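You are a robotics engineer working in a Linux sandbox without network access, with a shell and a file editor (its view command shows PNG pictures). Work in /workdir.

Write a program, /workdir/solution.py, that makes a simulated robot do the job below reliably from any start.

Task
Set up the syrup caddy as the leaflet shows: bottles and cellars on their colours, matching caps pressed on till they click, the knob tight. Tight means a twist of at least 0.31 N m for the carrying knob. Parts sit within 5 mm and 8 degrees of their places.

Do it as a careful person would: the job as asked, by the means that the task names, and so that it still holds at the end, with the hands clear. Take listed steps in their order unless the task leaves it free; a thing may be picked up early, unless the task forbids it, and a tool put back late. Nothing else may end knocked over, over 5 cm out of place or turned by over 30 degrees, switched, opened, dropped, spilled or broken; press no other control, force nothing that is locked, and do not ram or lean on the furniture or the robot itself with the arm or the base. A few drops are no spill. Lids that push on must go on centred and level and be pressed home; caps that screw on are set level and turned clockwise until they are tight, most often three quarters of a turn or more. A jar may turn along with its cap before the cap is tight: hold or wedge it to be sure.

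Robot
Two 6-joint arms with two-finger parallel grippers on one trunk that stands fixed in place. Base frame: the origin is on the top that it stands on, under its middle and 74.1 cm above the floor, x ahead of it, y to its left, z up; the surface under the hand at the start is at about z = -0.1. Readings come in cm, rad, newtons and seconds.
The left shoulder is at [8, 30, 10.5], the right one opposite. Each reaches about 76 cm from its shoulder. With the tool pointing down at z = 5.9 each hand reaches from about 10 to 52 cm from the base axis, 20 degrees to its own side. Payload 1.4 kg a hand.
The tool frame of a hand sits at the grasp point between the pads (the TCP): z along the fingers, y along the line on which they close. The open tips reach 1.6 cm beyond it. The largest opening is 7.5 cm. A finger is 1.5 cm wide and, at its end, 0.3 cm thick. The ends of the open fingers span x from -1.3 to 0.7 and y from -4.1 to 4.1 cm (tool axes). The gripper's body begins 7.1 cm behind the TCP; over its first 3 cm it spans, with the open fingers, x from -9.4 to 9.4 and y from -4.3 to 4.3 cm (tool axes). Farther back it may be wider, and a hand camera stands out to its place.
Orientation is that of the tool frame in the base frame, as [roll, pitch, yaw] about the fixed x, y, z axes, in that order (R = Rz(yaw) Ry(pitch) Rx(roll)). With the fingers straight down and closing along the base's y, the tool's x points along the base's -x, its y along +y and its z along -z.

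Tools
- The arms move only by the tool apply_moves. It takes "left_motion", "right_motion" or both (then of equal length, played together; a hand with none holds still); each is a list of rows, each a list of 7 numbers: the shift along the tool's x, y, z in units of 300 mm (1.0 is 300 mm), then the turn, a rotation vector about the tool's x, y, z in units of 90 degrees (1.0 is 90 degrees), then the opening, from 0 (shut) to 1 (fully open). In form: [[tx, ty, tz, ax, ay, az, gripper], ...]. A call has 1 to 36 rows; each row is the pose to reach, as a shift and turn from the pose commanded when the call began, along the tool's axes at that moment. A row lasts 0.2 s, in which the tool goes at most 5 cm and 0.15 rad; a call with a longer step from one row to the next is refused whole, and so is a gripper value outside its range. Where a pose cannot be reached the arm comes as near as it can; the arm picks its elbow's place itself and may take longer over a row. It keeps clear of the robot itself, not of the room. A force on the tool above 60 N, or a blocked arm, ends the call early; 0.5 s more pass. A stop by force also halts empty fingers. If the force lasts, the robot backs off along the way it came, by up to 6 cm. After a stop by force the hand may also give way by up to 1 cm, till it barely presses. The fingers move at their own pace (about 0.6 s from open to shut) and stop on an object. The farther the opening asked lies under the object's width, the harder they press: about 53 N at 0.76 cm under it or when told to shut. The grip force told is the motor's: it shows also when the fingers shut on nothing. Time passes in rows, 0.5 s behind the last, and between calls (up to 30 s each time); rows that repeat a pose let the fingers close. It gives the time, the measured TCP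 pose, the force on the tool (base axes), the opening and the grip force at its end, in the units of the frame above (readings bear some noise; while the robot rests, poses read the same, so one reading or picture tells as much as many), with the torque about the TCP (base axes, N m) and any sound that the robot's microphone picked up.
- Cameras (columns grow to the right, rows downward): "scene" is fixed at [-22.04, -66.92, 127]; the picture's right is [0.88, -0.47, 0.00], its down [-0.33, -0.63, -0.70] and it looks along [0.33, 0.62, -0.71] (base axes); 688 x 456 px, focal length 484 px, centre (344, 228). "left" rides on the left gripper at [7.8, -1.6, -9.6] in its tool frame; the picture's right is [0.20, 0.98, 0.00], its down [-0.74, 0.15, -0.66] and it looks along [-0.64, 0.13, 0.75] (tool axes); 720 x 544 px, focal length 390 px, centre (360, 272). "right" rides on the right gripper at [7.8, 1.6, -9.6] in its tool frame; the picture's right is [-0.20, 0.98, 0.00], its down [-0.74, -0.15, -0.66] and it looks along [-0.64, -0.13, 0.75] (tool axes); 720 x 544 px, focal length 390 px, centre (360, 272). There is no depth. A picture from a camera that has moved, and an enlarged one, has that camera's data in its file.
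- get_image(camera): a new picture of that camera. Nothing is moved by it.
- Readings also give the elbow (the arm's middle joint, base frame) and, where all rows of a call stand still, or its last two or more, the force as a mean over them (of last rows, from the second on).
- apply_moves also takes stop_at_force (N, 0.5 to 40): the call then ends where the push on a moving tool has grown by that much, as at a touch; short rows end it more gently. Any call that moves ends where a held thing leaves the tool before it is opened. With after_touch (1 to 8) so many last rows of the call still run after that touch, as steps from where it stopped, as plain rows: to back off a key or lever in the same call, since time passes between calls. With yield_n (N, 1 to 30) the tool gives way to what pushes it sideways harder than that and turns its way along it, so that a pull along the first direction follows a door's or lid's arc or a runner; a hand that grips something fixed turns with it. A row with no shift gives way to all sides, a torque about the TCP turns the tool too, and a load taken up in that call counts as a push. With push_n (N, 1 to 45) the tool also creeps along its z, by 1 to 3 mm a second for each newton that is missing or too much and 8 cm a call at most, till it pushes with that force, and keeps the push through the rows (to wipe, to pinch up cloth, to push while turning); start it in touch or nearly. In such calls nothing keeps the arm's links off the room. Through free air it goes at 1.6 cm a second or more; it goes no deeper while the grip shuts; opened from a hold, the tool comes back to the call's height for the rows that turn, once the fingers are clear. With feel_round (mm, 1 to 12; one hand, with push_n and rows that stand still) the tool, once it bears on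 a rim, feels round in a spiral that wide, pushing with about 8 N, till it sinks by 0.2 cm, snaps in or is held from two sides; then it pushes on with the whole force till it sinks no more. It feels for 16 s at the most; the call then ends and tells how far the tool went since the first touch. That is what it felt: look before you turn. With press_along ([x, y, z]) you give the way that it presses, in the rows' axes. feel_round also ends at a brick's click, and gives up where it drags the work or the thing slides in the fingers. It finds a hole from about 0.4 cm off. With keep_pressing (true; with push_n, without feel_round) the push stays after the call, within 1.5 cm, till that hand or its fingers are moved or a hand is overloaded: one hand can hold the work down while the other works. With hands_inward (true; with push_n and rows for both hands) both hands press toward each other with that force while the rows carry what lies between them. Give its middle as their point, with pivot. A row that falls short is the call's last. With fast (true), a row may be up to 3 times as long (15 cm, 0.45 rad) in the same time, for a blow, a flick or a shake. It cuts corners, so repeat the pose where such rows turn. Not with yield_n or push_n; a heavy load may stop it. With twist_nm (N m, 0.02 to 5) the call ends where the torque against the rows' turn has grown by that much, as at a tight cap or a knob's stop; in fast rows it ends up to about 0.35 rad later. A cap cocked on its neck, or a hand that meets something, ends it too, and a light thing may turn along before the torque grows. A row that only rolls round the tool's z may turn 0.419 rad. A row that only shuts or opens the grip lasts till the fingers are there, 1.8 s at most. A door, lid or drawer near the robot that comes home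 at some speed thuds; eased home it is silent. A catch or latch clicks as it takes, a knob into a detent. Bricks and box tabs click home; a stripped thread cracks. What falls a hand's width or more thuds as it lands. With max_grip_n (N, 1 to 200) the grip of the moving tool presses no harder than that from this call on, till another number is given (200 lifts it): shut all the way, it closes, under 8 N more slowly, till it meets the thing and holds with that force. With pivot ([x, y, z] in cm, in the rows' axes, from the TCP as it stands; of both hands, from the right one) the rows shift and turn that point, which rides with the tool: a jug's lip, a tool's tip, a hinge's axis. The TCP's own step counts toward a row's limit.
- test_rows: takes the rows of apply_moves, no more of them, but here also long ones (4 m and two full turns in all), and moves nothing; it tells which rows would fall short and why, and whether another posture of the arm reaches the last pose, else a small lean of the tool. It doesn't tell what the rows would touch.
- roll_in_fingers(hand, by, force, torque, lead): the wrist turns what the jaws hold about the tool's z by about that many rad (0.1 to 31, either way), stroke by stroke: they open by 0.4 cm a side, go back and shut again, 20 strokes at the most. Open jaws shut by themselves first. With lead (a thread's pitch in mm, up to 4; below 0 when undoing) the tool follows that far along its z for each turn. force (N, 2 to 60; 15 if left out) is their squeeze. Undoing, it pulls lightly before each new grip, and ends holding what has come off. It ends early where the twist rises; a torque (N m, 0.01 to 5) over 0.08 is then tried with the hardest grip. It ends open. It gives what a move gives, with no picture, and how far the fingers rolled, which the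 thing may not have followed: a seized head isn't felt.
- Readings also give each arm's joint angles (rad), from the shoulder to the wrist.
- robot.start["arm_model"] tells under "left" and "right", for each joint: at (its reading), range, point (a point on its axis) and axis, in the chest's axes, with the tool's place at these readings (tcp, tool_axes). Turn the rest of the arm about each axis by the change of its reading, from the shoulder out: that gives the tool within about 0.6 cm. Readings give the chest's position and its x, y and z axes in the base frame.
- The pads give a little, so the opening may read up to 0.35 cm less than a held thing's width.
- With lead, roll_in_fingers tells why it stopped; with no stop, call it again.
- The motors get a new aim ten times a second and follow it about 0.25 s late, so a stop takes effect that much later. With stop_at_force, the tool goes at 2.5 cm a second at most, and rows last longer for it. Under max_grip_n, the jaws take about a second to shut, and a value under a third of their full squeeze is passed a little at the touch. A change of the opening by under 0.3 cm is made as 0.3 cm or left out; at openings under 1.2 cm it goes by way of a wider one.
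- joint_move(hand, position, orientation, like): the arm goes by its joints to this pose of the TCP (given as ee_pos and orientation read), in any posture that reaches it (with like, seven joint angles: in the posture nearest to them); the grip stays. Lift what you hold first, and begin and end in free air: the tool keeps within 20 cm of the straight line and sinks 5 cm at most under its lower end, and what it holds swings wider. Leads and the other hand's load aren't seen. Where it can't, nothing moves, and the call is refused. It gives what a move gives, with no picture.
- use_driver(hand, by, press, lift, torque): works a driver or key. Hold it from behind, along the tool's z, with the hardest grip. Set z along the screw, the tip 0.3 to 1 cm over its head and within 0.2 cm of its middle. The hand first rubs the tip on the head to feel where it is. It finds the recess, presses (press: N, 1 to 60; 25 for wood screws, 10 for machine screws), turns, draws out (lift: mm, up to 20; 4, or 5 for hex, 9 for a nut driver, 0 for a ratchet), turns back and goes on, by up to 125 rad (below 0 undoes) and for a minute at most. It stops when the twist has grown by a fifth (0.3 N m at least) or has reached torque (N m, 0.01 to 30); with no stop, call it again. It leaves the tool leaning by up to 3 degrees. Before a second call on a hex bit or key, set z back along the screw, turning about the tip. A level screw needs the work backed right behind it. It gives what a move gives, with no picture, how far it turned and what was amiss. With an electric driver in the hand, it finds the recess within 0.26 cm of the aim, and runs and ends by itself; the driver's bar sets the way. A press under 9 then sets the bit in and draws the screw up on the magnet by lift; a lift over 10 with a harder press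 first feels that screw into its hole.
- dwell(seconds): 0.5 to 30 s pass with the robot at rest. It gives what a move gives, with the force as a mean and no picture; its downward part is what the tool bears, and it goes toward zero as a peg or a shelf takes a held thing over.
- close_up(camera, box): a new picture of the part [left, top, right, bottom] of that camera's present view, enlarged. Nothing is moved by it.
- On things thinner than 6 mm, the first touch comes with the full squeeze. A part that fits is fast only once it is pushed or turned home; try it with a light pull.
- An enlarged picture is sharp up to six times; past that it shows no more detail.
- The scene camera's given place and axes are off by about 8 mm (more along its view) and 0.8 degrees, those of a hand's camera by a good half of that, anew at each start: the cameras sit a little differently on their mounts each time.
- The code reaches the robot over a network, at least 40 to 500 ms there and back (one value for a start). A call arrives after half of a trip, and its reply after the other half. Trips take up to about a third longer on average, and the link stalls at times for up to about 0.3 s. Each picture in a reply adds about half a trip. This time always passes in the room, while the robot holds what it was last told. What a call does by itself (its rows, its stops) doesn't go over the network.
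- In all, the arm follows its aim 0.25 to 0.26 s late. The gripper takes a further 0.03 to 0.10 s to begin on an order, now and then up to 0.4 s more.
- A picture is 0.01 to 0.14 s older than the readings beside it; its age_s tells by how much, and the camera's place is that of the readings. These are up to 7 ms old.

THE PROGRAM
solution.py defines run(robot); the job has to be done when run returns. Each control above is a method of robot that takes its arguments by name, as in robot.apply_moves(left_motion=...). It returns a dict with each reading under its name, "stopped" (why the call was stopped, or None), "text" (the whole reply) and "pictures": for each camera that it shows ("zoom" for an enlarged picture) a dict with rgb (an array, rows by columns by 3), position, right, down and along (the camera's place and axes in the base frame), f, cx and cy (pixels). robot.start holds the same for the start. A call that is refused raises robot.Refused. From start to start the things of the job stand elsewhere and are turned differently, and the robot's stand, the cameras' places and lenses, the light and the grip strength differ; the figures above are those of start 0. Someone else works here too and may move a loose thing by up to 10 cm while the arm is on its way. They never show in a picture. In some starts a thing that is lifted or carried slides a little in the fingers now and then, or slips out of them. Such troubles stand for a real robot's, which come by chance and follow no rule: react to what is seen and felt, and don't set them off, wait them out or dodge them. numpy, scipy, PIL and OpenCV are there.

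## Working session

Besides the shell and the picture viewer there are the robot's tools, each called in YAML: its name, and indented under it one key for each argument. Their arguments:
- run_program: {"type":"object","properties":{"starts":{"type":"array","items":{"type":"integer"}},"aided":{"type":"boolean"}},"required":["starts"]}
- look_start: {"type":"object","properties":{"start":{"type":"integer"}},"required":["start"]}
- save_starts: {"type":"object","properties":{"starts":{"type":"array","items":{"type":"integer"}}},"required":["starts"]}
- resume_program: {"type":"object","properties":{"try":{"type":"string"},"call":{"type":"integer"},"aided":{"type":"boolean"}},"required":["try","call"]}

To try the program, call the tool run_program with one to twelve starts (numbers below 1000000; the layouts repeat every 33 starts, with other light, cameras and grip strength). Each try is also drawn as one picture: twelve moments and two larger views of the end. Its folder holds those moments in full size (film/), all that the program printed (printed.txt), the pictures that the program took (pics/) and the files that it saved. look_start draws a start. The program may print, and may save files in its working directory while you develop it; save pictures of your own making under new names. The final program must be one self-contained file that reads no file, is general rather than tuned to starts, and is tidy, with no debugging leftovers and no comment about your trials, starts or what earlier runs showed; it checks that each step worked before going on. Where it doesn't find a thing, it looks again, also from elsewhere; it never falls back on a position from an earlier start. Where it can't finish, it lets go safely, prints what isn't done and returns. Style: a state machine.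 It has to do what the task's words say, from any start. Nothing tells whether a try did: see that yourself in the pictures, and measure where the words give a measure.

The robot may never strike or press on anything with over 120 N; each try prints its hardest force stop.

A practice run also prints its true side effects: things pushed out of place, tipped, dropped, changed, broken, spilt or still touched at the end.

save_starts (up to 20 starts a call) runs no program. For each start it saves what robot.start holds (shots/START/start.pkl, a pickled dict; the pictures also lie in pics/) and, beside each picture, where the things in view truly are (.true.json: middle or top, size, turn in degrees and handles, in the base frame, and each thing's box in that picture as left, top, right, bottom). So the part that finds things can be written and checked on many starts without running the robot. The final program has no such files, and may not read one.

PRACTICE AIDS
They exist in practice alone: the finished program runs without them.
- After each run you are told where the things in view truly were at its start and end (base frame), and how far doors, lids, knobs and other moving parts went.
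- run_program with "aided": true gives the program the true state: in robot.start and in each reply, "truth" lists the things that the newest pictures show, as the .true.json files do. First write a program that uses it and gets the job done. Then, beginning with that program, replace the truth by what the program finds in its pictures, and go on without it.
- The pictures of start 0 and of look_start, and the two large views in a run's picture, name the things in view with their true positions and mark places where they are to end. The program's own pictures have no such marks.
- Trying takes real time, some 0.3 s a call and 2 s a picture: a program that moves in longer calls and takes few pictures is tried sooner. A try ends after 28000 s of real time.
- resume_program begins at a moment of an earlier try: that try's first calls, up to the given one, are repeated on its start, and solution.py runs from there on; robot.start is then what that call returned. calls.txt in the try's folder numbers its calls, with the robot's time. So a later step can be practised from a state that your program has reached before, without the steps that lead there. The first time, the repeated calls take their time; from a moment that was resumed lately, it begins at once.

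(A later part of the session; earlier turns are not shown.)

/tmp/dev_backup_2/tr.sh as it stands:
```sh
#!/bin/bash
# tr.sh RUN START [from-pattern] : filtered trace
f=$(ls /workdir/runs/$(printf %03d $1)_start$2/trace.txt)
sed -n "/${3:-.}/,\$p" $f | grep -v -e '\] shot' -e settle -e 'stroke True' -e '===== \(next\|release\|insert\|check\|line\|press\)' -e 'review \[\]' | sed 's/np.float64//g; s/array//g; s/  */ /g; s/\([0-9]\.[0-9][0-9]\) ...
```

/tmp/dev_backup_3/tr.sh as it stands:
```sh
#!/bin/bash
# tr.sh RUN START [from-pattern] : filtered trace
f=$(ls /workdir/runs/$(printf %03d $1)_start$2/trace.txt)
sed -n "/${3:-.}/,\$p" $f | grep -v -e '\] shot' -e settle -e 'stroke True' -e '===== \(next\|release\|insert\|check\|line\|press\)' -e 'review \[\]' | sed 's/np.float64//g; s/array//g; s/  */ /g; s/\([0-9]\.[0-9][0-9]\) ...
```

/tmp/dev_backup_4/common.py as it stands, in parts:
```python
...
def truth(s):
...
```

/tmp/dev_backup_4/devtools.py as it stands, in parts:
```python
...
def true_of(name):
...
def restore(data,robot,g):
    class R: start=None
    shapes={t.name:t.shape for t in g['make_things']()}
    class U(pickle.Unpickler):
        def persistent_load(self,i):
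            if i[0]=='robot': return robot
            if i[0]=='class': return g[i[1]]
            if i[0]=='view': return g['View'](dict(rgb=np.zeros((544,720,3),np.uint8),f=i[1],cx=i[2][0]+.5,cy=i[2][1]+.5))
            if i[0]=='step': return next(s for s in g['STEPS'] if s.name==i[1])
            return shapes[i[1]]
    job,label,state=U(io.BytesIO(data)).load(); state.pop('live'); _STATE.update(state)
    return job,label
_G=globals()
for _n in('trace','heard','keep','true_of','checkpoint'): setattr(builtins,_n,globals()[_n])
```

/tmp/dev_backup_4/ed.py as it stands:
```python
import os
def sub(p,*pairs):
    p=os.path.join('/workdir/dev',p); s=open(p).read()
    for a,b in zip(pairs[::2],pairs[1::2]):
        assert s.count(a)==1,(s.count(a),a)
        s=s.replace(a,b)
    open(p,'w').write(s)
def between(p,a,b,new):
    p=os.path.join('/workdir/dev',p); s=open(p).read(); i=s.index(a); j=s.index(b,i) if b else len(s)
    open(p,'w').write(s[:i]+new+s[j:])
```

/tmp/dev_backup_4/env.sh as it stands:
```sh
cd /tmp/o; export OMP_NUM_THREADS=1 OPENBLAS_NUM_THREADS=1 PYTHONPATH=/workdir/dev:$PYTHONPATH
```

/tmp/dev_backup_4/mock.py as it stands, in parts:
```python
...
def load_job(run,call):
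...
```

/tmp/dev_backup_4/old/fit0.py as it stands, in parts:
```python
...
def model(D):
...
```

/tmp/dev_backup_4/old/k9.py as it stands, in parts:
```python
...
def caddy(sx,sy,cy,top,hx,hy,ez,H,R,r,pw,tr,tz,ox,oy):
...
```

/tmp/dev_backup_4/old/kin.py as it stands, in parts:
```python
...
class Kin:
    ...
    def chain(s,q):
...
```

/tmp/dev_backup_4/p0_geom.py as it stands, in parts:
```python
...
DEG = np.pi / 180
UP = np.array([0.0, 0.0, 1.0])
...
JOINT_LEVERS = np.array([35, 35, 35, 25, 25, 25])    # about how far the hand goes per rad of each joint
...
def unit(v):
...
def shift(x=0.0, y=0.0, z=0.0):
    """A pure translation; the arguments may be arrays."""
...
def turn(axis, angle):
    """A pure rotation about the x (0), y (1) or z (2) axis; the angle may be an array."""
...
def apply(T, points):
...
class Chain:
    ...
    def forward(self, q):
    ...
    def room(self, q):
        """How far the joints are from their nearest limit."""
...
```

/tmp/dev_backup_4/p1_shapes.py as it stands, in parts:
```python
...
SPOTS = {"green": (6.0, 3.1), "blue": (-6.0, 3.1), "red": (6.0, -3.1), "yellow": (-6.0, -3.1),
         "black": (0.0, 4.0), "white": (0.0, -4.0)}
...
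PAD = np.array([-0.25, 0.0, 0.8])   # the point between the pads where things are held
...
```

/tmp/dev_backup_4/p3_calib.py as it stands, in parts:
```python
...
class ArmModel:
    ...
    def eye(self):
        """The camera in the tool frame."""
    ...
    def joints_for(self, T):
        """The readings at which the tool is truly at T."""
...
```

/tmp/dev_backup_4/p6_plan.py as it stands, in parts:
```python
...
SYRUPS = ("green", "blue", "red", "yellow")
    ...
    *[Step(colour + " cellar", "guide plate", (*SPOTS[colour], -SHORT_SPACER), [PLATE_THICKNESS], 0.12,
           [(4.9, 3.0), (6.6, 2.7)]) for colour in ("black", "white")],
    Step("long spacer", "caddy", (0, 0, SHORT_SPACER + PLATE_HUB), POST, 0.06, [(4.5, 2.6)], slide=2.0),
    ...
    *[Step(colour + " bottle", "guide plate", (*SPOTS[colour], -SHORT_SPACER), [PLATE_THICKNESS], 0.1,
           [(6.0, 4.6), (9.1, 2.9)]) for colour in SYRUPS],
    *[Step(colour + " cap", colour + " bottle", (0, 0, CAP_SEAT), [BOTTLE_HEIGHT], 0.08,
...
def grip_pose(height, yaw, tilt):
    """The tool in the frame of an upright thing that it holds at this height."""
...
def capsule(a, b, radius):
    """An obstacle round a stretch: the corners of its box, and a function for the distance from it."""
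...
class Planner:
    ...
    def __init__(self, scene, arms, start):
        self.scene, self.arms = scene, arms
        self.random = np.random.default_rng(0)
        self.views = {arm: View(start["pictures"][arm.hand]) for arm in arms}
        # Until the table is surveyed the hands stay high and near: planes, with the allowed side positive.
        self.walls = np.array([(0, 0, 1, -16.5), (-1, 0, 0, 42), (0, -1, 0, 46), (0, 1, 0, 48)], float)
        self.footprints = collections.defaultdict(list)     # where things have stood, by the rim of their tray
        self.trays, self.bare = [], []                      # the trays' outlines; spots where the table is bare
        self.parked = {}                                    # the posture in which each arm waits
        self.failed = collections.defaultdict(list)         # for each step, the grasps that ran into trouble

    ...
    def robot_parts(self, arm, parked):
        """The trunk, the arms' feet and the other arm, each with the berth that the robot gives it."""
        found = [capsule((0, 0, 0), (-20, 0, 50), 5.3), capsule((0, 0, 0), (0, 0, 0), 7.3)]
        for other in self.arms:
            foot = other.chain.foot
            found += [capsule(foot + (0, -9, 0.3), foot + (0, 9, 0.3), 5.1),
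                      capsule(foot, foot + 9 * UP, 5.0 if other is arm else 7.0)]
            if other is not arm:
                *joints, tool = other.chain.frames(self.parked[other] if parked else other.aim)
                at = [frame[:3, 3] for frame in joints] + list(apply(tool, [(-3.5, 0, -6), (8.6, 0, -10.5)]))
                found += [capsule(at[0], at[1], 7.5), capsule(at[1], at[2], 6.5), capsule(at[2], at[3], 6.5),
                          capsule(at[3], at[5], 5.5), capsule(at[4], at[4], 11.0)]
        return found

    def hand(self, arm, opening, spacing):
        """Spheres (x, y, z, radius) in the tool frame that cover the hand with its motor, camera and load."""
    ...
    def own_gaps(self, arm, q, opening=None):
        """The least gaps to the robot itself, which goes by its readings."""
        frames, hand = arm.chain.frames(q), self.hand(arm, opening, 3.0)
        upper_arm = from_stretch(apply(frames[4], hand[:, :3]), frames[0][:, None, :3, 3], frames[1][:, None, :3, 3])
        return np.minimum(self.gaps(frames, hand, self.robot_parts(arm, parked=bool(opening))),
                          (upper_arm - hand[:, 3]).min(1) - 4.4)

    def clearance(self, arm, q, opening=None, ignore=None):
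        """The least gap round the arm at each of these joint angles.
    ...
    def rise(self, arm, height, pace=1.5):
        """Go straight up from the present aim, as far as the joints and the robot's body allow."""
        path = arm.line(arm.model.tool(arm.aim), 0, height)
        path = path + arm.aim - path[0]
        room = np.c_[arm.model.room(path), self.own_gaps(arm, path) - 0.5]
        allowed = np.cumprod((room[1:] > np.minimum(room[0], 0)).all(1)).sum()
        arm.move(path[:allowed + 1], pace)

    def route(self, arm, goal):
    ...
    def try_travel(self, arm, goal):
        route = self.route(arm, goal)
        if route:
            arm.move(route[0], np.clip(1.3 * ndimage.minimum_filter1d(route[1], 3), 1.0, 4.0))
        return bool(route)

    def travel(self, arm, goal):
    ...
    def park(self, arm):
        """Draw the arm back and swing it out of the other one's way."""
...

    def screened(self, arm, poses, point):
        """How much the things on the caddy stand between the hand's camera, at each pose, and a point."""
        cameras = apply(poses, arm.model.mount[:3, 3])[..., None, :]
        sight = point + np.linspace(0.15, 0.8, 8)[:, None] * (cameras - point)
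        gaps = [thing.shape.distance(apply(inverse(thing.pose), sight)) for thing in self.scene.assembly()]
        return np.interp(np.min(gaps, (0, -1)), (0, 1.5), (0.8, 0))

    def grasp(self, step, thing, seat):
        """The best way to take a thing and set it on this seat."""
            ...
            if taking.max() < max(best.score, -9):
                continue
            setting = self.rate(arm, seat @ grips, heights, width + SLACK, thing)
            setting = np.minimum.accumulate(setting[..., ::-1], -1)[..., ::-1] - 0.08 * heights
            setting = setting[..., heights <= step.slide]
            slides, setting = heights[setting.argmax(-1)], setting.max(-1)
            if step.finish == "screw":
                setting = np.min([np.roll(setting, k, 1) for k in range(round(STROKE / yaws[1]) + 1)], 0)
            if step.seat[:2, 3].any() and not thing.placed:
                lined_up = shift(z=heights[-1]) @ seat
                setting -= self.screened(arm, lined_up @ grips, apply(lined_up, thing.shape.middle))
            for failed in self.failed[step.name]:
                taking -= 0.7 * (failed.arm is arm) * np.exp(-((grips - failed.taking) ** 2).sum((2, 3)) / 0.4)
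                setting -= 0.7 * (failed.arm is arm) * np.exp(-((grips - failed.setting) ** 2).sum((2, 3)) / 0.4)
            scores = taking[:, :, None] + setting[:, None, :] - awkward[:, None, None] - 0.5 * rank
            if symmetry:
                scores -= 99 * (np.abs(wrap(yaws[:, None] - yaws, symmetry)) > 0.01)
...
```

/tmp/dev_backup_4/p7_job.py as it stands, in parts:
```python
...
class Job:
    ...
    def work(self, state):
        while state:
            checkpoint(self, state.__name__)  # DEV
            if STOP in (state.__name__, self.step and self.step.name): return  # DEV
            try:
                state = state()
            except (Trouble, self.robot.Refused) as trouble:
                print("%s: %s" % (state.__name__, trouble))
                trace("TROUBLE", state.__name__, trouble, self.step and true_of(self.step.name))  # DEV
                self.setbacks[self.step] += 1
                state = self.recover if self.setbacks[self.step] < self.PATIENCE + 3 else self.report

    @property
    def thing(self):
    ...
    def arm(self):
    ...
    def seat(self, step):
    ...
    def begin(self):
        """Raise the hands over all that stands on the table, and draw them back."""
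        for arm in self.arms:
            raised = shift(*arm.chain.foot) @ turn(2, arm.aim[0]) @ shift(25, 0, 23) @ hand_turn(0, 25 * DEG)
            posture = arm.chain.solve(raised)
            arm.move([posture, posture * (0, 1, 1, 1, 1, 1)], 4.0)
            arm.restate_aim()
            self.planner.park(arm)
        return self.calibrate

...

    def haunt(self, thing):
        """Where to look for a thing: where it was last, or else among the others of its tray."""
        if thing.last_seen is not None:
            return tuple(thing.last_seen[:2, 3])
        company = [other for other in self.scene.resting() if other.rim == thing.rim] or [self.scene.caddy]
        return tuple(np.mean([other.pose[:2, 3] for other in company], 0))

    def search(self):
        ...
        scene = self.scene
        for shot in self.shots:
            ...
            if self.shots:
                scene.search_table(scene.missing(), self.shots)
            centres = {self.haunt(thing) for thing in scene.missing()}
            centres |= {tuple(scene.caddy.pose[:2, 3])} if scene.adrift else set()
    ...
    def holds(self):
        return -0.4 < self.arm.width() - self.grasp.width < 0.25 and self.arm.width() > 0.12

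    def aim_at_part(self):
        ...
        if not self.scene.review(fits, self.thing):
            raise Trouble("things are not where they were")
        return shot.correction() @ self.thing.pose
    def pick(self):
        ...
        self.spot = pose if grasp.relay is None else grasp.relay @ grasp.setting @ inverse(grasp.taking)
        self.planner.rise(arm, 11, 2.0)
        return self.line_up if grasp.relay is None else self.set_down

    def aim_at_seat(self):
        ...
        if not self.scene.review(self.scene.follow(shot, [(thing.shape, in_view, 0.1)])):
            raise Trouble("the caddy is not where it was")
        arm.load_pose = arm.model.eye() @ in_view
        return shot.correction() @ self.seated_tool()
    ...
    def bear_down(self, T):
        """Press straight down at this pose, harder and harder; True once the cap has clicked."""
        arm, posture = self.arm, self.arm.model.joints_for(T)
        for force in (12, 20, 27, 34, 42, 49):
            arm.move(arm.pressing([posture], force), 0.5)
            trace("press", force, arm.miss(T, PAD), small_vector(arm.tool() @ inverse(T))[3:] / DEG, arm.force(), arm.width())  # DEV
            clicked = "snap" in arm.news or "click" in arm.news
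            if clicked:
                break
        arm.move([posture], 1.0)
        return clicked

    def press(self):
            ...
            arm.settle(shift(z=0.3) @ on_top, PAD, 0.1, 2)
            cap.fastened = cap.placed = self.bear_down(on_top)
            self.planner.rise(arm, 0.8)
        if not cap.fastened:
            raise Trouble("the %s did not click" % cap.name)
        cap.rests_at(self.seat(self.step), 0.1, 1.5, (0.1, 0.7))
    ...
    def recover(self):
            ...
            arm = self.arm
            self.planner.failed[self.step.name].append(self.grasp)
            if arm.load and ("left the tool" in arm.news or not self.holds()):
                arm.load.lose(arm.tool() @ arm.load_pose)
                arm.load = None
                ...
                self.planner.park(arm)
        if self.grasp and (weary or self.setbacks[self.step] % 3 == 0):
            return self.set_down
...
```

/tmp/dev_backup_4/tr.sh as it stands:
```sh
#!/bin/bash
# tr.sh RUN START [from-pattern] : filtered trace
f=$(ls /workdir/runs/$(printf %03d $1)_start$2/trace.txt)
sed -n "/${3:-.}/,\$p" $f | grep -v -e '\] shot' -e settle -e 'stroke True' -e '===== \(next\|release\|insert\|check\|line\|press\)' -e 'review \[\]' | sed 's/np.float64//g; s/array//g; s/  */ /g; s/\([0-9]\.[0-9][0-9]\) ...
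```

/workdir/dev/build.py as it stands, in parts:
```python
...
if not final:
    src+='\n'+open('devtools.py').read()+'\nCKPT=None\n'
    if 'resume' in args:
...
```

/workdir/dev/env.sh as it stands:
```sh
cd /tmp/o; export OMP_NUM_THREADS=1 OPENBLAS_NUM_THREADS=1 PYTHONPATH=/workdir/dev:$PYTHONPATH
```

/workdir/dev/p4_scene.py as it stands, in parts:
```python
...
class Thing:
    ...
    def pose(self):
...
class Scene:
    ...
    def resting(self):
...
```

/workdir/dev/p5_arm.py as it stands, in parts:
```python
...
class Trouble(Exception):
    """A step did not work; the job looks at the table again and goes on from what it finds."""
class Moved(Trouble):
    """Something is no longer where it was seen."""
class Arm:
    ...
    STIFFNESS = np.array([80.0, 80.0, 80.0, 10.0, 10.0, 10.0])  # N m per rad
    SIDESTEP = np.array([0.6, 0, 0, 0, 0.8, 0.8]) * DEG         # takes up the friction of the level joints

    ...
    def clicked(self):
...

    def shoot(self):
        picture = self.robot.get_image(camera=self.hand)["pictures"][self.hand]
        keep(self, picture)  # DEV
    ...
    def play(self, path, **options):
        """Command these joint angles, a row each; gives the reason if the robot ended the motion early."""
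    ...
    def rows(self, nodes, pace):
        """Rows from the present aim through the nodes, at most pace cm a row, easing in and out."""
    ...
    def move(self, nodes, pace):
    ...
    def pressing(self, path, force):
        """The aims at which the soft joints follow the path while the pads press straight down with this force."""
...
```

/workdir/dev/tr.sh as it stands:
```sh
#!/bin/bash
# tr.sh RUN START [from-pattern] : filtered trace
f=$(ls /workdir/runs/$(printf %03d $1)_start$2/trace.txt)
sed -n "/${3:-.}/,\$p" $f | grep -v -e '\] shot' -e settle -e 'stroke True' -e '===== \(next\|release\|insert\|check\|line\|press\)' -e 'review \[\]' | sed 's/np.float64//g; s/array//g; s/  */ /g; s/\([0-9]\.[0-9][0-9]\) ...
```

```bash
. /workdir/dev/env.sh; python - <<'E'
from ed import *
sub('p6_plan.py',
'[(4.9, 3.0), (6.6, 2.7)]','[(4.9, 3.0), (6.6, 2.85)]',
'[(6.0, 4.6), (9.1, 2.9)]','[(6.0, 4.6), (9.1, 2.95)]',
'''        self.failed = collections''','''        self.barred = {arm: [] for arm in arms}             # postures at which an arm was stopped on its way
        self.failed = collections''',
'''capsule(at[0], at[1], 7.5), capsule(at[1], at[2], 6.5), capsule(at[2], at[3], 6.5),''',
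'''capsule(at[0], at[1], 10.5), capsule(at[1], at[2], 10.0), capsule(at[2], at[3], 8.0),''',
'''        return np.minimum(self.gaps(frames, hand, self.robot_parts(arm, parked=bool(opening))),
                          (upper_arm - hand[:, 3]).min(1) - 4.4)
''','''        return np.min([self.gaps(frames, hand, self.robot_parts(arm, parked=bool(opening))),
                       (upper_arm - hand[:, 3]).min(1) - 4.4]
                      + [0.25 * np.linalg.norm((q - barred) * JOINT_LEVERS, axis=1) for barred in self.barred[arm]], 0)
''',
'''        """Go straight up from the present aim, as far as the joints and the robot's body allow."""
''','''        """Go straight up, as far as the joints and the robot's body allow; gives the reason if it was stopped."""
''',
'''        arm.move(path[:allowed + 1], pace)
''','''        return arm.play(arm.rows(path[:allowed + 1], pace))
''',
'''        route = self.route(arm, goal)
        if route:
            arm.move(route[0], np.clip(1.3 * ndimage.minimum_filter1d(route[1], 3), 1.0, 4.0))
        return bool(route)
''','''        """Go to the goal if there is a way. An arm that is stopped backs off, and shuns that posture from then on."""
        start, route = arm.aim, self.route(arm, goal)
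        if not route:
            return False
        path, gaps = route
        stop = arm.play(arm.rows(path, np.clip(1.3 * ndimage.minimum_filter1d(gaps, 3), 1.0, 4.0)))
        if stop and not (arm.load and arm.dropped()):
            self.barred[arm].append(arm.aim)
            gone = np.linalg.norm((path - arm.aim) * JOINT_LEVERS, axis=1).argmin()
            arm.play(arm.rows(np.vstack([start, path[:gone]])[:-6:-1], 1.0))
        if stop:
            raise Trouble(stop)
        return True
''',
'''    def screened(self''','''    def firmness(self, arm, poses, opening):
        """How well the soft arm can press down at each pose, for which it has to aim far beyond it."""
        q, score = arm.model.joints_for(poses).reshape(-1, 6), 0
        for force in (20, 32, 45):
            aims = arm.pressing(q, force)
            spare = np.min([self.own_gaps(arm, aims, opening) / 20, arm.chain.room(aims) + 0.04,
                            arm.MOST_LAG - np.abs(aims - q).max(1)], 0)
            score += np.interp(spare, (0.0, 0.06), (-1.3, 0))
        return score.reshape(poses.shape[:-2])

    def screened(self''',
'''            if step.seat[:2, 3].any() and''','''            if step.finish == "press":
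                setting += self.firmness(arm, seat @ grips, width)
            if step.seat[:2, 3].any() and''')
sub('p5_arm.py',
'''    SIDESTEP''','''    MOST_LAG = 0.37                                             # a joint that trails its aim by more is blocked
    SIDESTEP''',
'''    def shoot(self):
''','''    def dropped(self):
        return "left the tool" in self.news

    def shoot(self):
''')
sub('p7_job.py',
'''                self.setbacks[self.step] += 1
''','''                self.setbacks[self.step] += 1
                if self.grasp and not isinstance(trouble, Moved):
                    self.planner.failed[self.step.name].append(self.grasp)
''',
'''            if other is not arm:
                self.planner.park(other)
''','''            if other is not arm or arm.astray:
                self.planner.park(other)
''',
'''raise Trouble("things are not where they were")''','''raise Moved("things are not where they were")''',
'''            raise Trouble("the caddy is not where it was")
        arm.load_pose''','''            raise Moved("the caddy is not where it was")
        arm.load_pose''',
'''                raise Trouble("the caddy is not where it was")
            qualities''','''                raise Moved("the caddy is not where it was")
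            qualities''',
'''self.grasp.width < 0.25 and''','''self.grasp.width < 0.1 and''',
'''        self.planner.rise(arm, 11, 2.0)
''','''        stop = self.planner.rise(arm, 11, 2.0)
        if stop:
            raise Trouble(stop)
''',
'''            self.planner.failed[self.step.name].append(self.grasp)
            if arm.load and ("left the tool" in arm.news or not self.holds()):
''','''            if arm.load and (arm.dropped() or not self.holds()):
''',
'''        for arm in self.arms:
            if arm.astray:
                self.planner.park(arm)
        if self.grasp and (weary''','''        if self.grasp and (weary''',
'''        for force in (12, 20, 27, 34, 42, 49):
            arm.move(arm.pressing([posture], force), 0.5)
''','''        for force in (12, 20, 27, 34, 42, 49):
            stop = arm.play(arm.rows(arm.pressing([posture], force), 0.5))
''',
'''            clicked = "snap" in arm.news or "click" in arm.news
            if clicked:
                break
        arm.move([posture], 1.0)
        return clicked
''','''            if arm.clicked():
                break
            if stop:
                raise Trouble(stop)
        arm.play(arm.rows([posture], 1.0))
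        return arm.clicked()
''',
'''            cap.fastened = cap.placed = self.bear_down(on_top)
            self.planner.rise(arm, 0.8)
        if not cap.fastened:
''','''            cap.fastened = self.bear_down(on_top)
            self.planner.rise(arm, 0.8)
        if not cap.fastened:
            cap.placed = self.setbacks[self.step] % 2 == 0  # by turns: press it again, or take it off and start anew
''',
'''    def haunt(self, thing):
        """Where to look for a thing: where it was last, or else among the others of its tray."""
        if thing.last_seen is not None:
            return tuple(thing.last_seen[:2, 3])
        company = [other for other in self.scene.resting() if other.rim == thing.rim] or [self.scene.caddy]
        return tuple(np.mean([other.pose[:2, 3] for other in company], 0))
''','''    def haunt(self, thing, afield):
        """Where to look for a thing: where it was last, or else where the others of its tray have stood."""
        if thing.last_seen is not None and not afield:
            return tuple(thing.last_seen[:2, 3])
        company = [other.pose[:2, 3] for other in self.scene.resting() if other.rim == thing.rim]
        return tuple(np.mean(self.planner.footprints.get(thing.rim) or company or [self.scene.caddy.pose[:2, 3]], 0))
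''',
'''            centres = {self.haunt(thing) for''','''            centres = {self.haunt(thing, width == 13) for''')
E
ls /workdir/shots; seq 0 19 | xargs -P2 -n1 python /workdir/dev/t4.py
```

```text
0
1
10
11
12
13
14
15
16
17
18
19
2
3
4
5
6
7
8
9
1 24s/2s 
0 27s/5s 
2 24s/3s shsp:L12/1.4s6
3 28s/3s shsp:R'28/2.2s6
5 29s/3s reca:L'0/1.3
4 37s/4s shsp:R'12/1.5s6
6 22s/3s losp:L48/1.5
7 38s/3s 
8 27s/4s 
9 27s/3s shsp:R'20/1.7s6
10 30s/3s shsp:L'16/2.3s6
11 28s/3s 
12 29s/4s shsp:L'32/2.1s6
13 33s/4s shsp:R'16/1.6s6
14 33s/4s whce:L8/4.0RELAY whce:R16/2.5 yebo:R'48/1.5 reca:L'20/1.4 yeca:L28/2.6
15 27s/3s si:R'36/1.9
16 23s/3s 
17 29s/3s 
18 31s/4s reca:R'12/5.1
19 26s/4s blbo:L'24/1.7
```

```bash
. /workdir/dev/env.sh; cat > /tmp/o/pr3.py <<'E'
from mock import *
job,_=load_job('25:18',542); P=job.planner; P.barred={a:[] for a in job.arms}
arm=job.arm; seat=job.seat(job.step); cap=job.thing
tilts=np.arange(-40,54,4)*DEG; yaws=np.arange(0,360,7.5)*DEG
def pressing(path,F):
    nudged=np.asarray(path)[:,None]+np.vstack([np.zeros(6),1e-4*np.eye(6)])
    m=apply(arm.chain.forward(nudged),PAD)@F/100
    return path+(m[:,1:]-m[:,:1])/1e-4/arm.STIFFNESS
out=unit((seat[:3,3]-arm.chain.foot)*(1,1,0))
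for h in (1.2,1.6,2.5):
  G=grip_pose(h,yaws,tilts[:,None]); q=arm.model.joints_for(seat@G).reshape(-1,6)
  ok=(arm.model.room(q)>.02)&(P.clearance(arm,q,5.3,cap)>.3)
  print('h',h,ok.sum())
  for side in (0,.1,.2):
    best=np.zeros(len(q)); alive=ok.copy()
    for F in range(4,52,4):
        a=pressing(q,F*(side*out-UP)); g=P.own_gaps(arm,a,3.8); r=arm.chain.room(a); alive&=(g>0)&(r>-.04)&(np.abs(a-q).max(1)<.37); best[alive]=F
    k=np.argsort(-best)[:4]; print(' side',side,[(best[i],round(tilts[i//48]/DEG),round(yaws[i%48]/DEG)) for i in k],q[k[0]])
print(arm.chain.low,arm.chain.high)
E
python /tmp/o/pr3.py; python - <<'E'
from mock import *
for n in range(20):
    devtools._STATE['truth']=truth(n); c=true_of('caddy'); T=shift(c[0],c[1])@turn(2,c[3]*DEG)
    P=np.array([apply(T,(*SPOTS[k],0))[:2] for k in SYRUPS]); D=np.linalg.norm(P[:,None]-np.array([(6,30),(6,-30)]),axis=-1)
    print(n,c[[0,1,3]],'nearest arm dist',D.min(1).round(0))
E
```

```text
h 1.2 65
 side 0 [(np.float64(48.0), -16, 38), (np.float64(48.0), -16, 45), (np.float64(48.0), -12, 52), (np.float64(48.0), -8, 45)] [-0.42 -0.54  2.33  1.5  -0.25  0.98]
 side 0.1 [(np.float64(48.0), -12, 38), (np.float64(48.0), -12, 45), (np.float64(48.0), -12, 52), (np.float64(48.0), 0, 30)] [-0.34 -0.58  2.32  1.5  -0.2   1.06]
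 side 0.2 [(np.float64(48.0), 24, 75), (np.float64(48.0), 24, 68), (np.float64(48.0), 28, 75), (np.float64(48.0), -4, 38)] [ 0.66 -0.73  2.31  1.48  0.39  1.4 ]
h 1.6 81
 side 0 [(np.float64(48.0), -8, 52), (np.float64(48.0), -8, 60), (np.float64(48.0), -12, 38), (np.float64(48.0), -12, 45)] [-0.18 -0.55  2.27  1.49 -0.13  0.96]
 side 0.1 [(np.float64(48.0), 8, 75), (np.float64(48.0), 8, 225), (np.float64(48.0), 12, 60), (np.float64(48.0), 4, 68)] [ 0.22 -0.65  2.26  1.44  0.09  0.97]
 side 0.2 [(np.float64(48.0), 24, 75), (np.float64(48.0), 28, 195), (np.float64(48.0), 16, 82), (np.float64(48.0), 16, 172)] [ 0.66 -0.73  2.3   1.49  0.39  1.4 ]
h 2.5 86
 side 0 [(np.float64(48.0), -4, 68), (np.float64(48.0), -4, 75), (np.float64(48.0), 4, 82), (np.float64(48.0), 0, 60)] [-0.04 -0.53  2.21  1.5  -0.07  0.85]
 side 0.1 [(np.float64(48.0), 8, 68), (np.float64(48.0), 8, 60), (np.float64(48.0), 12, 90), (np.float64(48.0), 12, 82)] [ 0.21 -0.64  2.22  1.49  0.1   1.09]
 side 0.2 [(np.float64(48.0), 20, 120), (np.float64(48.0), 20, 172), (np.float64(48.0), 24, 195), (np.float64(48.0), 24, 82)] [ 0.42 -0.83  2.29  1.35  0.1   0.37]
[-2.4  -1.54  0.44 -1.54 -1.54 -2.06] [2.4  2.06 3.05 1.54 1.54 2.06]
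0 [25.96  0.89 27.  ] nearest arm dist [34. 32. 40. 30.]
1 [21.16  6.   -3.  ] nearest arm dist [30. 23. 35. 28.]
2 [32.07  6.72 12.  ] nearest arm dist [37. 29. 41. 35.]
3 [33.   -0.96 86.  ] nearest arm dist [35. 33. 40. 37.]
4 [  26.24  -11.4  -176.  ] nearest arm dist [21. 31. 25. 34.]
5 [  20.9    13.39 -173.  ] nearest arm dist [22. 28. 17. 24.]
6 [39.5   6.34 86.  ] nearest arm dist [35. 42. 41. 47.]
7 [  20.45  -11.24 -162.  ] nearest arm dist [17. 28. 21. 30.]
8 [38.07  8.85 20.  ] nearest arm dist [40. 32. 45. 38.]
9 [ 28.7    5.23 -85.  ] nearest arm dist [40. 31. 35. 27.]
10 [  26.17    3.69 -171.  ] nearest arm dist [33. 39. 28. 34.]
11 [ 29.3    7.69 -89.  ] nearest arm dist [39. 31. 35. 26.]
12 [ 29.8   4.5 -90. ] nearest arm dist [39. 33. 35. 28.]
13 [  32.12   -2.03 -102.  ] nearest arm dist [35. 41. 32. 35.]
14 [42.19 -1.   97.  ] nearest arm dist [41. 41. 46. 46.]
15 [ 36.21   5.75 -79.  ] nearest arm dist [45. 37. 41. 32.]
16 [26.51  7.31  8.  ] nearest arm dist [32. 25. 37. 31.]
17 [  28.63    4.21 -105.  ] nearest arm dist [37. 34. 34. 29.]
18 [  22.26  -22.89 -113.  ] nearest arm dist [17. 24. 11. 21.]
19 [ 36.63  -1.4  178.  ] nearest arm dist [36. 44. 37. 46.]
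```

```bash
. /workdir/dev/env.sh; python - <<'E'
from ed import *
sub('p6_plan.py','''                setting += self.firmness(arm, seat @ grips, width)
''','''                setting += self.firmness(arm, seat @ grips, width) * (1.0 if thing.placed else 0.3)
''')
sub('devtools.py','''    return job,label
''','''    job.planner.__dict__.setdefault('barred',{a:[] for a in job.arms})
    return job,label
''')
E
cd /workdir/runs; for f in $(grep -l 'left the tool' 0*/trace.txt); do echo $f; grep -A14 'heard.*left the tool' $f | grep -e TROUBLE -e 'recover' -e ' at ' | sed 's/  */ /g; s/the commanded pose is now the measured one//' | cut -c1-170 | head -5; done; ls -d 0*/ | wc -l; ls -d 01[5-9]* 02*| tr '\n' ' '
```

```text
018_start12/trace.txt
020_start0/trace.txt
[100|247|53] TROUBLE pick stopped in row 6 (left hand): the held thing left the tool;  [ 38.4 35.6 0.3 -45. 0. ]
[100|247|53] ===== recover black cellar
[108|263|55] at black cellar [39.17 36. 0.41 0.48] [ 38.3 35.6 0.3 -45. 0. ]
021_start7/trace.txt
[116|267|63] TROUBLE pick stopped in row 5 (left hand): the held thing left the tool;  [ 18.8 17.7 -0.2 -83. 0. ]
[116|267|63] ===== recover white cellar
[125|283|66] at white cellar [18.83 17.71 0.49 0.07] [ 18.8 17.7 -0.2 -83. 0. ]
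021_start9/trace.txt
[380|855|75] TROUBLE pick stopped in row 5 (left hand): the held thing left the tool;  [ 43.9 38.1 -0.6 -75. 0. ]
[380|855|75] ===== recover red bottle
[388|870|77] at red bottle [44.2 38.2 0.41 0.59] [ 43.9 38.1 -0.6 -75. 0. ]
[412|927|84] TROUBLE pick stopped in row 6 (left hand): the held thing left the tool;  [ 36.7 20.3 -1.4 -82. 90. ]
[412|927|84] ===== recover yellow bottle
024_start7/trace.txt
[86|216|44] TROUBLE pick stopped in row 7 (right hand): the held thing left the tool;  [ 40.2 -33.8 0.7 -85. 0. ]
[86|216|44] ===== recover guide plate
025_start17/trace.txt
[582|1224|110] TROUBLE pick stopped in row 6 (left hand): the held thing left the tool;  [ 30.5 35.5 -0.3 -85. 0. ]
[582|1224|110] ===== recover yellow cap
[593|1245|112] at yellow cap [30.54 35.6 0.46 0.01] [ 30.5 35.5 -0.3 -85. 0. ]
025_start39/trace.txt
[448|1057|76] TROUBLE pick stopped in row 5 (left hand): the held thing left the tool;  [ 40.2 32.7 0.3 -73. 0. ]
[448|1057|76] ===== recover blue bottle
[459|1088|78] at blue bottle [40.46 32.78 0.41 0.01] [ 40.2 32.7 0.3 -73. 0. ]
67
015_start12 016_start12 017_start12 018_start12 019_start12 020_start0 020_start1 020_start10 020_start14 020_start15 020_start18 020_start2 020_start3 020_start5 020_start6 020_start8 020_start9 021_start0 021_start1 021_start10 021_start11 021_start13 021_start14 021_start15 021_start2 021_start4 021_start5 021_start7 021_start9 022_start1 023_start4 024_start0 024_start7 025_start1 025_start14 025_start16 025_start17 025_start18 025_start19 025_start36 025_start39 025_start4 025_start5 025_start7 025_start9 
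```

```bash
cd /workdir/dev; python build.py dev resume 25:18 542
```

```text
try 025_start18 call 542
2241 lines
```

resume_program:
  try: "025_start18"
  call: 542
  aided: true

```text
start 18: the program ran to its end; ended at 1093 s after 58 calls; force stops 0; side effects: none; picture: runs/026_start18/film.png
truly, at the start (base frame, cm): syrup caddy base middle [23.0, -23.2, 7.1], turned -113.0 degrees; maple syrup bottle middle [44.7, -10.9, 5.0], turned -103.0 degrees; cherry syrup bottle middle [47.9, 2.7, 5.0], turned -103.0 degrees; blueberry syrup bottle middle [46.3, -4.1, 5.0], turned -103.0 degrees; apple syrup bottle middle [40.9, 0.7, 5.0], turned -103.0 degrees; small salt cellar middle [29.5, 6.2, 3.9], turned 31.0 degrees; small pepper cellar middle [28.7, -3.3, 3.9], turned -136.0 degrees; guide plate middle [32.8, -50.7, 2.7], turned -104.0 degrees; short spacer middle [23.3, -42.6, 1.5], turned 11.0 degrees; long spacer middle [18.0, -56.3, 3.3], turned -151.0 degrees; hotcake sign middle [14.9, -50.9, 4.0], turned -104.0 degrees; yellow pour cap middle [36.2, 5.4, 1.9], turned -103.0 degrees; red pour cap middle [33.0, -8.2, 1.9], turned -103.0 degrees; blue pour cap middle [34.6, -1.4, 1.9], turned -103.0 degrees; green pour cap middle [39.5, -6.6, 1.9], turned -103.0 degrees; red napkin middle [39.4, 25.4, 1.3], its own corners [[36.5, 29.1, -0.1], [30.6, 21.6, 1.2], [34.2, 11.9, 0.0], [52.5, 30.2, -0.1]], 37% lying open
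truly, at the end (base frame, cm): syrup caddy base middle [22.4, -22.7, 7.1], turned -118.0 degrees; maple syrup bottle middle [21.6, -15.6, 5.8], turned -24.0 degrees; cherry syrup bottle middle [16.0, -26.3, 5.8], turned -146.0 degrees; blueberry syrup bottle middle [27.0, -18.5, 5.8], turned -138.0 degrees; apple syrup bottle middle [21.7, -28.9, 5.8], turned 106.0 degrees; small salt cellar middle [18.2, -20.7, 4.7], turned -24.0 degrees; small pepper cellar middle [25.3, -24.1, 4.7], turned 99.0 degrees; guide plate middle [21.7, -22.3, 5.2], turned -117.0 degrees; long spacer middle [21.7, -22.4, 9.9], turned -73.0 degrees; hotcake sign middle [14.9, -50.9, 4.0], turned -104.0 degrees; yellow pour cap middle [36.2, 5.4, 1.9], turned -103.0 degrees; red pour cap middle [16.0, -26.3, 11.2], turned 176.0 degrees; blue pour cap middle [27.0, -18.5, 11.1], turned -113.0 degrees; green pour cap middle [21.7, -28.9, 11.1], turned 169.0 degrees; carrying knob middle [21.7, -22.3, 14.9], turned -126.0 degrees; brown drying tray middle [26.2, -49.1, 0.6], turned -104.0 degrees
press: the right arm fell short
press: the right arm fell short
press: the right arm fell short
press: the right arm fell short
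press: the right arm fell short
press: the right arm fell short
pick: no hand can take the red cap to its place
pick: no hand can take the red cap to its place
pick: no hand can take the red cap to its place
Not done: the red cap is not fastened.
Not done: the yellow cap is not in its place.
Not done: the sign is not in its place.
```

```bash
cd /workdir; W=210 dev/tr.sh 26 18 | grep -e grasp -e heard -e '\] press' | head -40
```

```text
[544|986|1] heard ["right hand out of reach, approached as far as the arm can: row 7 (row 7: the arm would meet the robot's body; short by 0.5 cm and 0.01 rad)"]
[544|986|1] press 12 [-0.08 -0.05 -0.02] [ 0.14 0.13 -0.13] [ 0.3 -0.1 8.6] 3.60
[546|988|2] grasp right rank 0 score -4.91 tilt 20 take -0.42 set -4.32 slide 0.0 False
[554|1005|3] heard ["right hand out of reach, approached as far as the arm can: row 6 (row 6: the arm would meet the robot's body; short by 0.5 cm and 0.01 rad)"]
[554|1005|3] press 12 [-0.08 -0.11 0.06] [-0.25 0.04 0.1 ] [0.5 0.9 8.4] 3.60
[556|1008|4] grasp right rank 0 score -5.42 tilt 20 take -0.52 set -4.72 slide 0.0 False
[564|1024|4] press 12 [-0.08 -0.12 0.03] [-0.08 -0.02 -0.2 ] [-0.4 0.9 12.3] 3.69
[565|1025|4] heard ["right hand out of reach, approached as far as the arm can: row 1 (row 1: the arm would meet the robot's body; short by 0.3 cm and 0.01 rad)"]
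[565|1025|4] press 20 [-0.1 -0.11 0.02] [-0.08 -0.01 -0.11] [-0.3 -0.4 11.5] 3.69
[567|1027|5] grasp right rank 1 score -6.16 tilt 16 take -0.83 set -4.73 slide 0.0 False
[575|1043|6] press 12 [-0.05 -0.22 -0.09] [-0.36 0.33 0.06] [-0.2 0.8 9.4] 3.69
[576|1044|6] heard ["right hand out of reach, approached as far as the arm can: row 2 (row 2: the arm would meet the robot's body; short by 0.3 cm and 0.01 rad)"]
[576|1044|6] press 20 [-0.06 -0.24 -0.11] [-0.31 0.44 0.14] [-0.6 0.9 13.8] 3.69
[578|1047|7] grasp right rank 0 score -6.40 tilt 36 take -0.89 set -5.04 slide 0.0 False
[586|1063|8] heard ["right hand out of reach, approached as far as the arm can: row 7 (row 7: the arm would meet the robot's body; short by 0.6 cm and 0.03 rad)"]
[586|1063|8] press 12 [-0.05 -0.01 0.14] [0.15 0.11 0.1 ] [-0.5 0.3 8.8] 3.69
[588|1065|9] grasp right rank 0 score -6.80 tilt 28 take -1.29 set -5.19 slide 0.0 False
[596|1082|9] heard ["right hand out of reach, approached as far as the arm can: row 7 (row 7: the arm would meet the robot's body; short by 0.3 cm and 0.01 rad)"]
[596|1082|9] press 12 [-0.06 -0.09 0.09] [-0.53 -0.01 -0.04] [ 0.5 -1.6 10.4] 3.69
```

```bash
. /workdir/dev/env.sh; python - <<'E'
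from ed import *
between('p5_arm.py','    def pressing(self','    def restate_aim','''    def pressing(self, path, force):
        """The aims at which the soft joints follow the path while the pads press down with this force.

        Near the arm's foot they press a little outwards too, which keeps the aim clear of it."""
        nudged = np.asarray(path)[:, None] + np.vstack([np.zeros(6), 1e-4 * np.eye(6)])
        x, y, z = np.moveaxis(apply(self.chain.forward(nudged), PAD) - self.chain.foot, -1, 0)
        metres = (np.hypot(x, y) * np.interp(np.hypot(x, y)[:, :1], (11, 19), (0.2, 0)) - z) / 100
        return path + force * (metres[:, 1:] - metres[:, :1]) / 1e-4 / self.STIFFNESS

''')
E
cd /workdir/dev; python build.py dev resume 25:18 542
```

```text
try 025_start18 call 542
2244 lines
```

resume_program:
  try: "025_start18"
  call: 542
  aided: true

```text
start 18: the program ran to its end; ended at 1140 s after 83 calls; force stops 0; side effects: none; picture: runs/027_start18/film.png
truly, at the start (base frame, cm): syrup caddy base middle [23.0, -23.2, 7.1], turned -113.0 degrees; maple syrup bottle middle [44.7, -10.9, 5.0], turned -103.0 degrees; cherry syrup bottle middle [47.9, 2.7, 5.0], turned -103.0 degrees; blueberry syrup bottle middle [46.3, -4.1, 5.0], turned -103.0 degrees; apple syrup bottle middle [40.9, 0.7, 5.0], turned -103.0 degrees; small salt cellar middle [29.5, 6.2, 3.9], turned 31.0 degrees; small pepper cellar middle [28.7, -3.3, 3.9], turned -136.0 degrees; guide plate middle [32.8, -50.7, 2.7], turned -104.0 degrees; short spacer middle [23.3, -42.6, 1.5], turned 11.0 degrees; long spacer middle [18.0, -56.3, 3.3], turned -151.0 degrees; hotcake sign middle [14.9, -50.9, 4.0], turned -104.0 degrees; yellow pour cap middle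 [36.2, 5.4, 1.9], turned -103.0 degrees; red pour cap middle [33.0, -8.2, 1.9], turned -103.0 degrees; blue pour cap middle [34.6, -1.4, 1.9], turned -103.0 degrees; green pour cap middle [39.5, -6.6, 1.9], turned -103.0 degrees; red napkin middle [39.4, 25.4, 1.3], its own corners [[36.5, 29.1, -0.1], [30.6, 21.6, 1.2], [34.2, 11.9, 0.0], [52.5, 30.2, -0.1]], 37% lying open
truly, at the end (base frame, cm): syrup caddy base middle [22.4, -22.7, 7.1], turned -118.0 degrees; maple syrup bottle middle [21.6, -15.7, 5.8], turned -24.0 degrees; cherry syrup bottle middle [16.0, -26.3, 5.8], turned -146.0 degrees; blueberry syrup bottle middle [27.0, -18.5, 5.8], turned -138.0 degrees; apple syrup bottle middle [21.7, -28.9, 5.8], turned 106.0 degrees; small salt cellar middle [18.2, -20.7, 4.7], turned -24.0 degrees; small pepper cellar middle [25.3, -24.1, 4.7], turned 99.0 degrees; guide plate middle [21.7, -22.3, 5.2], turned -117.0 degrees; long spacer middle [21.8, -22.4, 9.9], turned -73.0 degrees; hotcake sign middle [27.3, -26.4, 4.8], turned 62.0 degrees; yellow pour cap middle [21.6, -15.7, 11.1], turned -33.0 degrees; red pour cap middle [16.0, -26.3, 11.1], turned 163.0 degrees; blue pour cap middle [27.0, -18.5, 11.1], turned -113.0 degrees; green pour cap middle [21.7, -28.9, 11.1], turned 169.0 degrees; carrying knob middle [21.7, -22.3, 14.9], turned -126.0 degrees; brown drying tray middle [26.2, -49.1, 0.6], turned -104.0 degrees
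truly, parts that move: receipt drawer slides from 0 (shut) to 340 (open) mm: 0 at the start, 0 to 0 on the way, 0 at the end
press: the right arm fell short
insert: the sign jams on its way in
survey: the right hand's camera cannot get a view
The caddy is set up.
```

```bash
cd /workdir; W=210 dev/tr.sh 27 18 | grep -v -e follow | sed -n '1,200p' | awk '/pick sign/{f=1} f||/\] press/||/grasp/' | head -60
```

```text
[544|986|0] press 12 [-0.01 0.07 -0.04] [ 0.13 -0.18 0.23] [-0.7 -1.3 10.9] 3.60
[545|986|0] press 20 [-0.02 0.07 -0.05] [ 0.11 -0.11 0.17] [-0.4 -0.8 10.7] 3.60
[547|989|2] grasp right rank 1 score -2.32 tilt 16 take -0.73 set -0.98 slide 0.0 False
[555|1005|2] press 12 [ 0.05 -0.06 -0.06] [-0.08 0.19 0.16] [-0.9 0.4 10.9] 3.63
[556|1006|2] press 20 [ 0.05 -0.09 -0.19] [-0.17 0.13 0. ] [-1.7 0. 17.8] 3.63
[560|1009|6] grasp right rank 0 score -0.63 tilt 8 take -0.34 set -0.25 slide 0.0 False
[578|1040|8] press 12 [-0.08 -0.02 0.01] [-0.19 -0.14 0.25] [-0.3 -0.8 11.4] 3.69
[579|1041|8] press 20 [-0.1 -0.05 -0.12] [-0.23 0.14 0.18] [-0.8 0.5 18.7] 3.69
[580|1043|9] press 27 [-0.19 -0.12 -0.47] [-0.78 0.58 0.25] [-0.6 0.3 22.9] 3.69
[584|1047|9] ===== pick sign
[584|1047|10] grasp right rank 0 score -0.41 tilt 8 take -0.05 set -0.33 slide 0.0 False
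[587|1056|10] hover (84, 0.97) [ 0. -0.02 0.02 -0. -0. -0. ]
[589|1058|10] hover (84, 0.96) [-0.02 0.01 0.02 -0. -0. 0. ]
[592|1063|10] gripped 0.33 0.40 32.00 [-0.01 0.19 -0.11]
[596|1074|11] in hand (37, 0.84, ([-0.11, -0.03, -0.01, 0.03, 0.11, 0.11])) (37, 0.89, ([-0.09, -0.06, 0.3 , -0.73, 3.74, 0.9 ])) [ 28.7 -26.2 3.5 62. 0. ]
[596|1074|11] SLID
[596|1074|11] renewed caddy [ 0.68 -0.74 -0.05] 0.74
[599|1078|12] in hand (38, 0.66, ([ 0.02, 0. , 0.05, 0.06, -0.32, -0.76])) (35, 0.77, ([-0.26, -0.06, 0.63, -0.31, 1.22, -0.85])) [ 27.5 -26.1 3.5 62. 0. ]
[599|1078|13] corner 1 0.96 0.89
[603|1086|13] peck 0 [0. 0.] [ 0.07 -0.03 0.35] [-0.01 -0.03 -0.53] [ 1.3 -0.6 1.1]
[604|1089|13] stood [-0.12 -0.34 -0.54] [-1.5 -0.3 1.3]
[605|1090|13] down 0.00 [-0.12 -0.35 0.78] [ 0.6 -0.6 8.5]
[605|1090|13] TROUBLE insert the sign jams on its way in [ 27.2 -26.9 2.4 61. 1. ]
[605|1090|13] ===== recover sign
[606|1092|13] ===== survey sign
[606|1092|13] memory 275.94
[608|1100|14] TROUBLE survey the right hand's camera cannot get a view [ 22. -18.4 19.7 -59. 66. ]
[608|1100|14] ===== recover sign
[609|1102|14] ===== survey sign
[609|1102|14] memory 298.17
[609|1102|21] find caddy [(0.89, [20.7, -22.7])]
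[609|1102|21] assembly [ 20.75 -22.74] -117.88 [ 21.69 -22.32 -0.2 -118. 0. ]
[612|1117|22] in hand (35, 0.89, ([-0.01, 0.01, 0.02, -0.06, 0.01, -0.26])) (35, 0.8, ([-0.19, -0.02, 0.26, -0.25, 1.24, -0.55])) [ 27.2 -26.7 4. 60. 1. ]
[615|1120|23] in hand (35, 0.83, ([-0.01, -0.01, 0.02, 0.22, 0.08, 0.53])) (35, 0.86, ([-0.09, -0.01, 0.09, 0.19, 0.83, 0.25])) [ 27.3 -26.5 3.9 61. 1. ]
[615|1120|24] corner 1 0.88 0.80
[619|1128|24] peck 0 [0. 0.] [-0.12 0.07 0.27] [ 0.05 0.06 -0.48] [ 0.2 -0.4 0.9]
[620|1131|24] stood [-0.03 0.09 -0.68] [-1.3 -1.5 -1.6]
[621|1132|24] down 0.00 [0.06 0.12 0.08] [-0.1 0.1 0.4]
[624|1135|25] check (81, 0.72) [ 0.14 -0.03 -0.03] 0.60 [ 27.3 -26.4 1. 62. 0. ] [ 21.69 -22.32 -0.2 -118. 0. ]
[624|1135|25] review [('blue bottle', 30, 0.56)] 425 0.80
[624|1135|25] ===== finish None
[625|1140|25] ===== report None
[625|1140|25] memory 306.04
```

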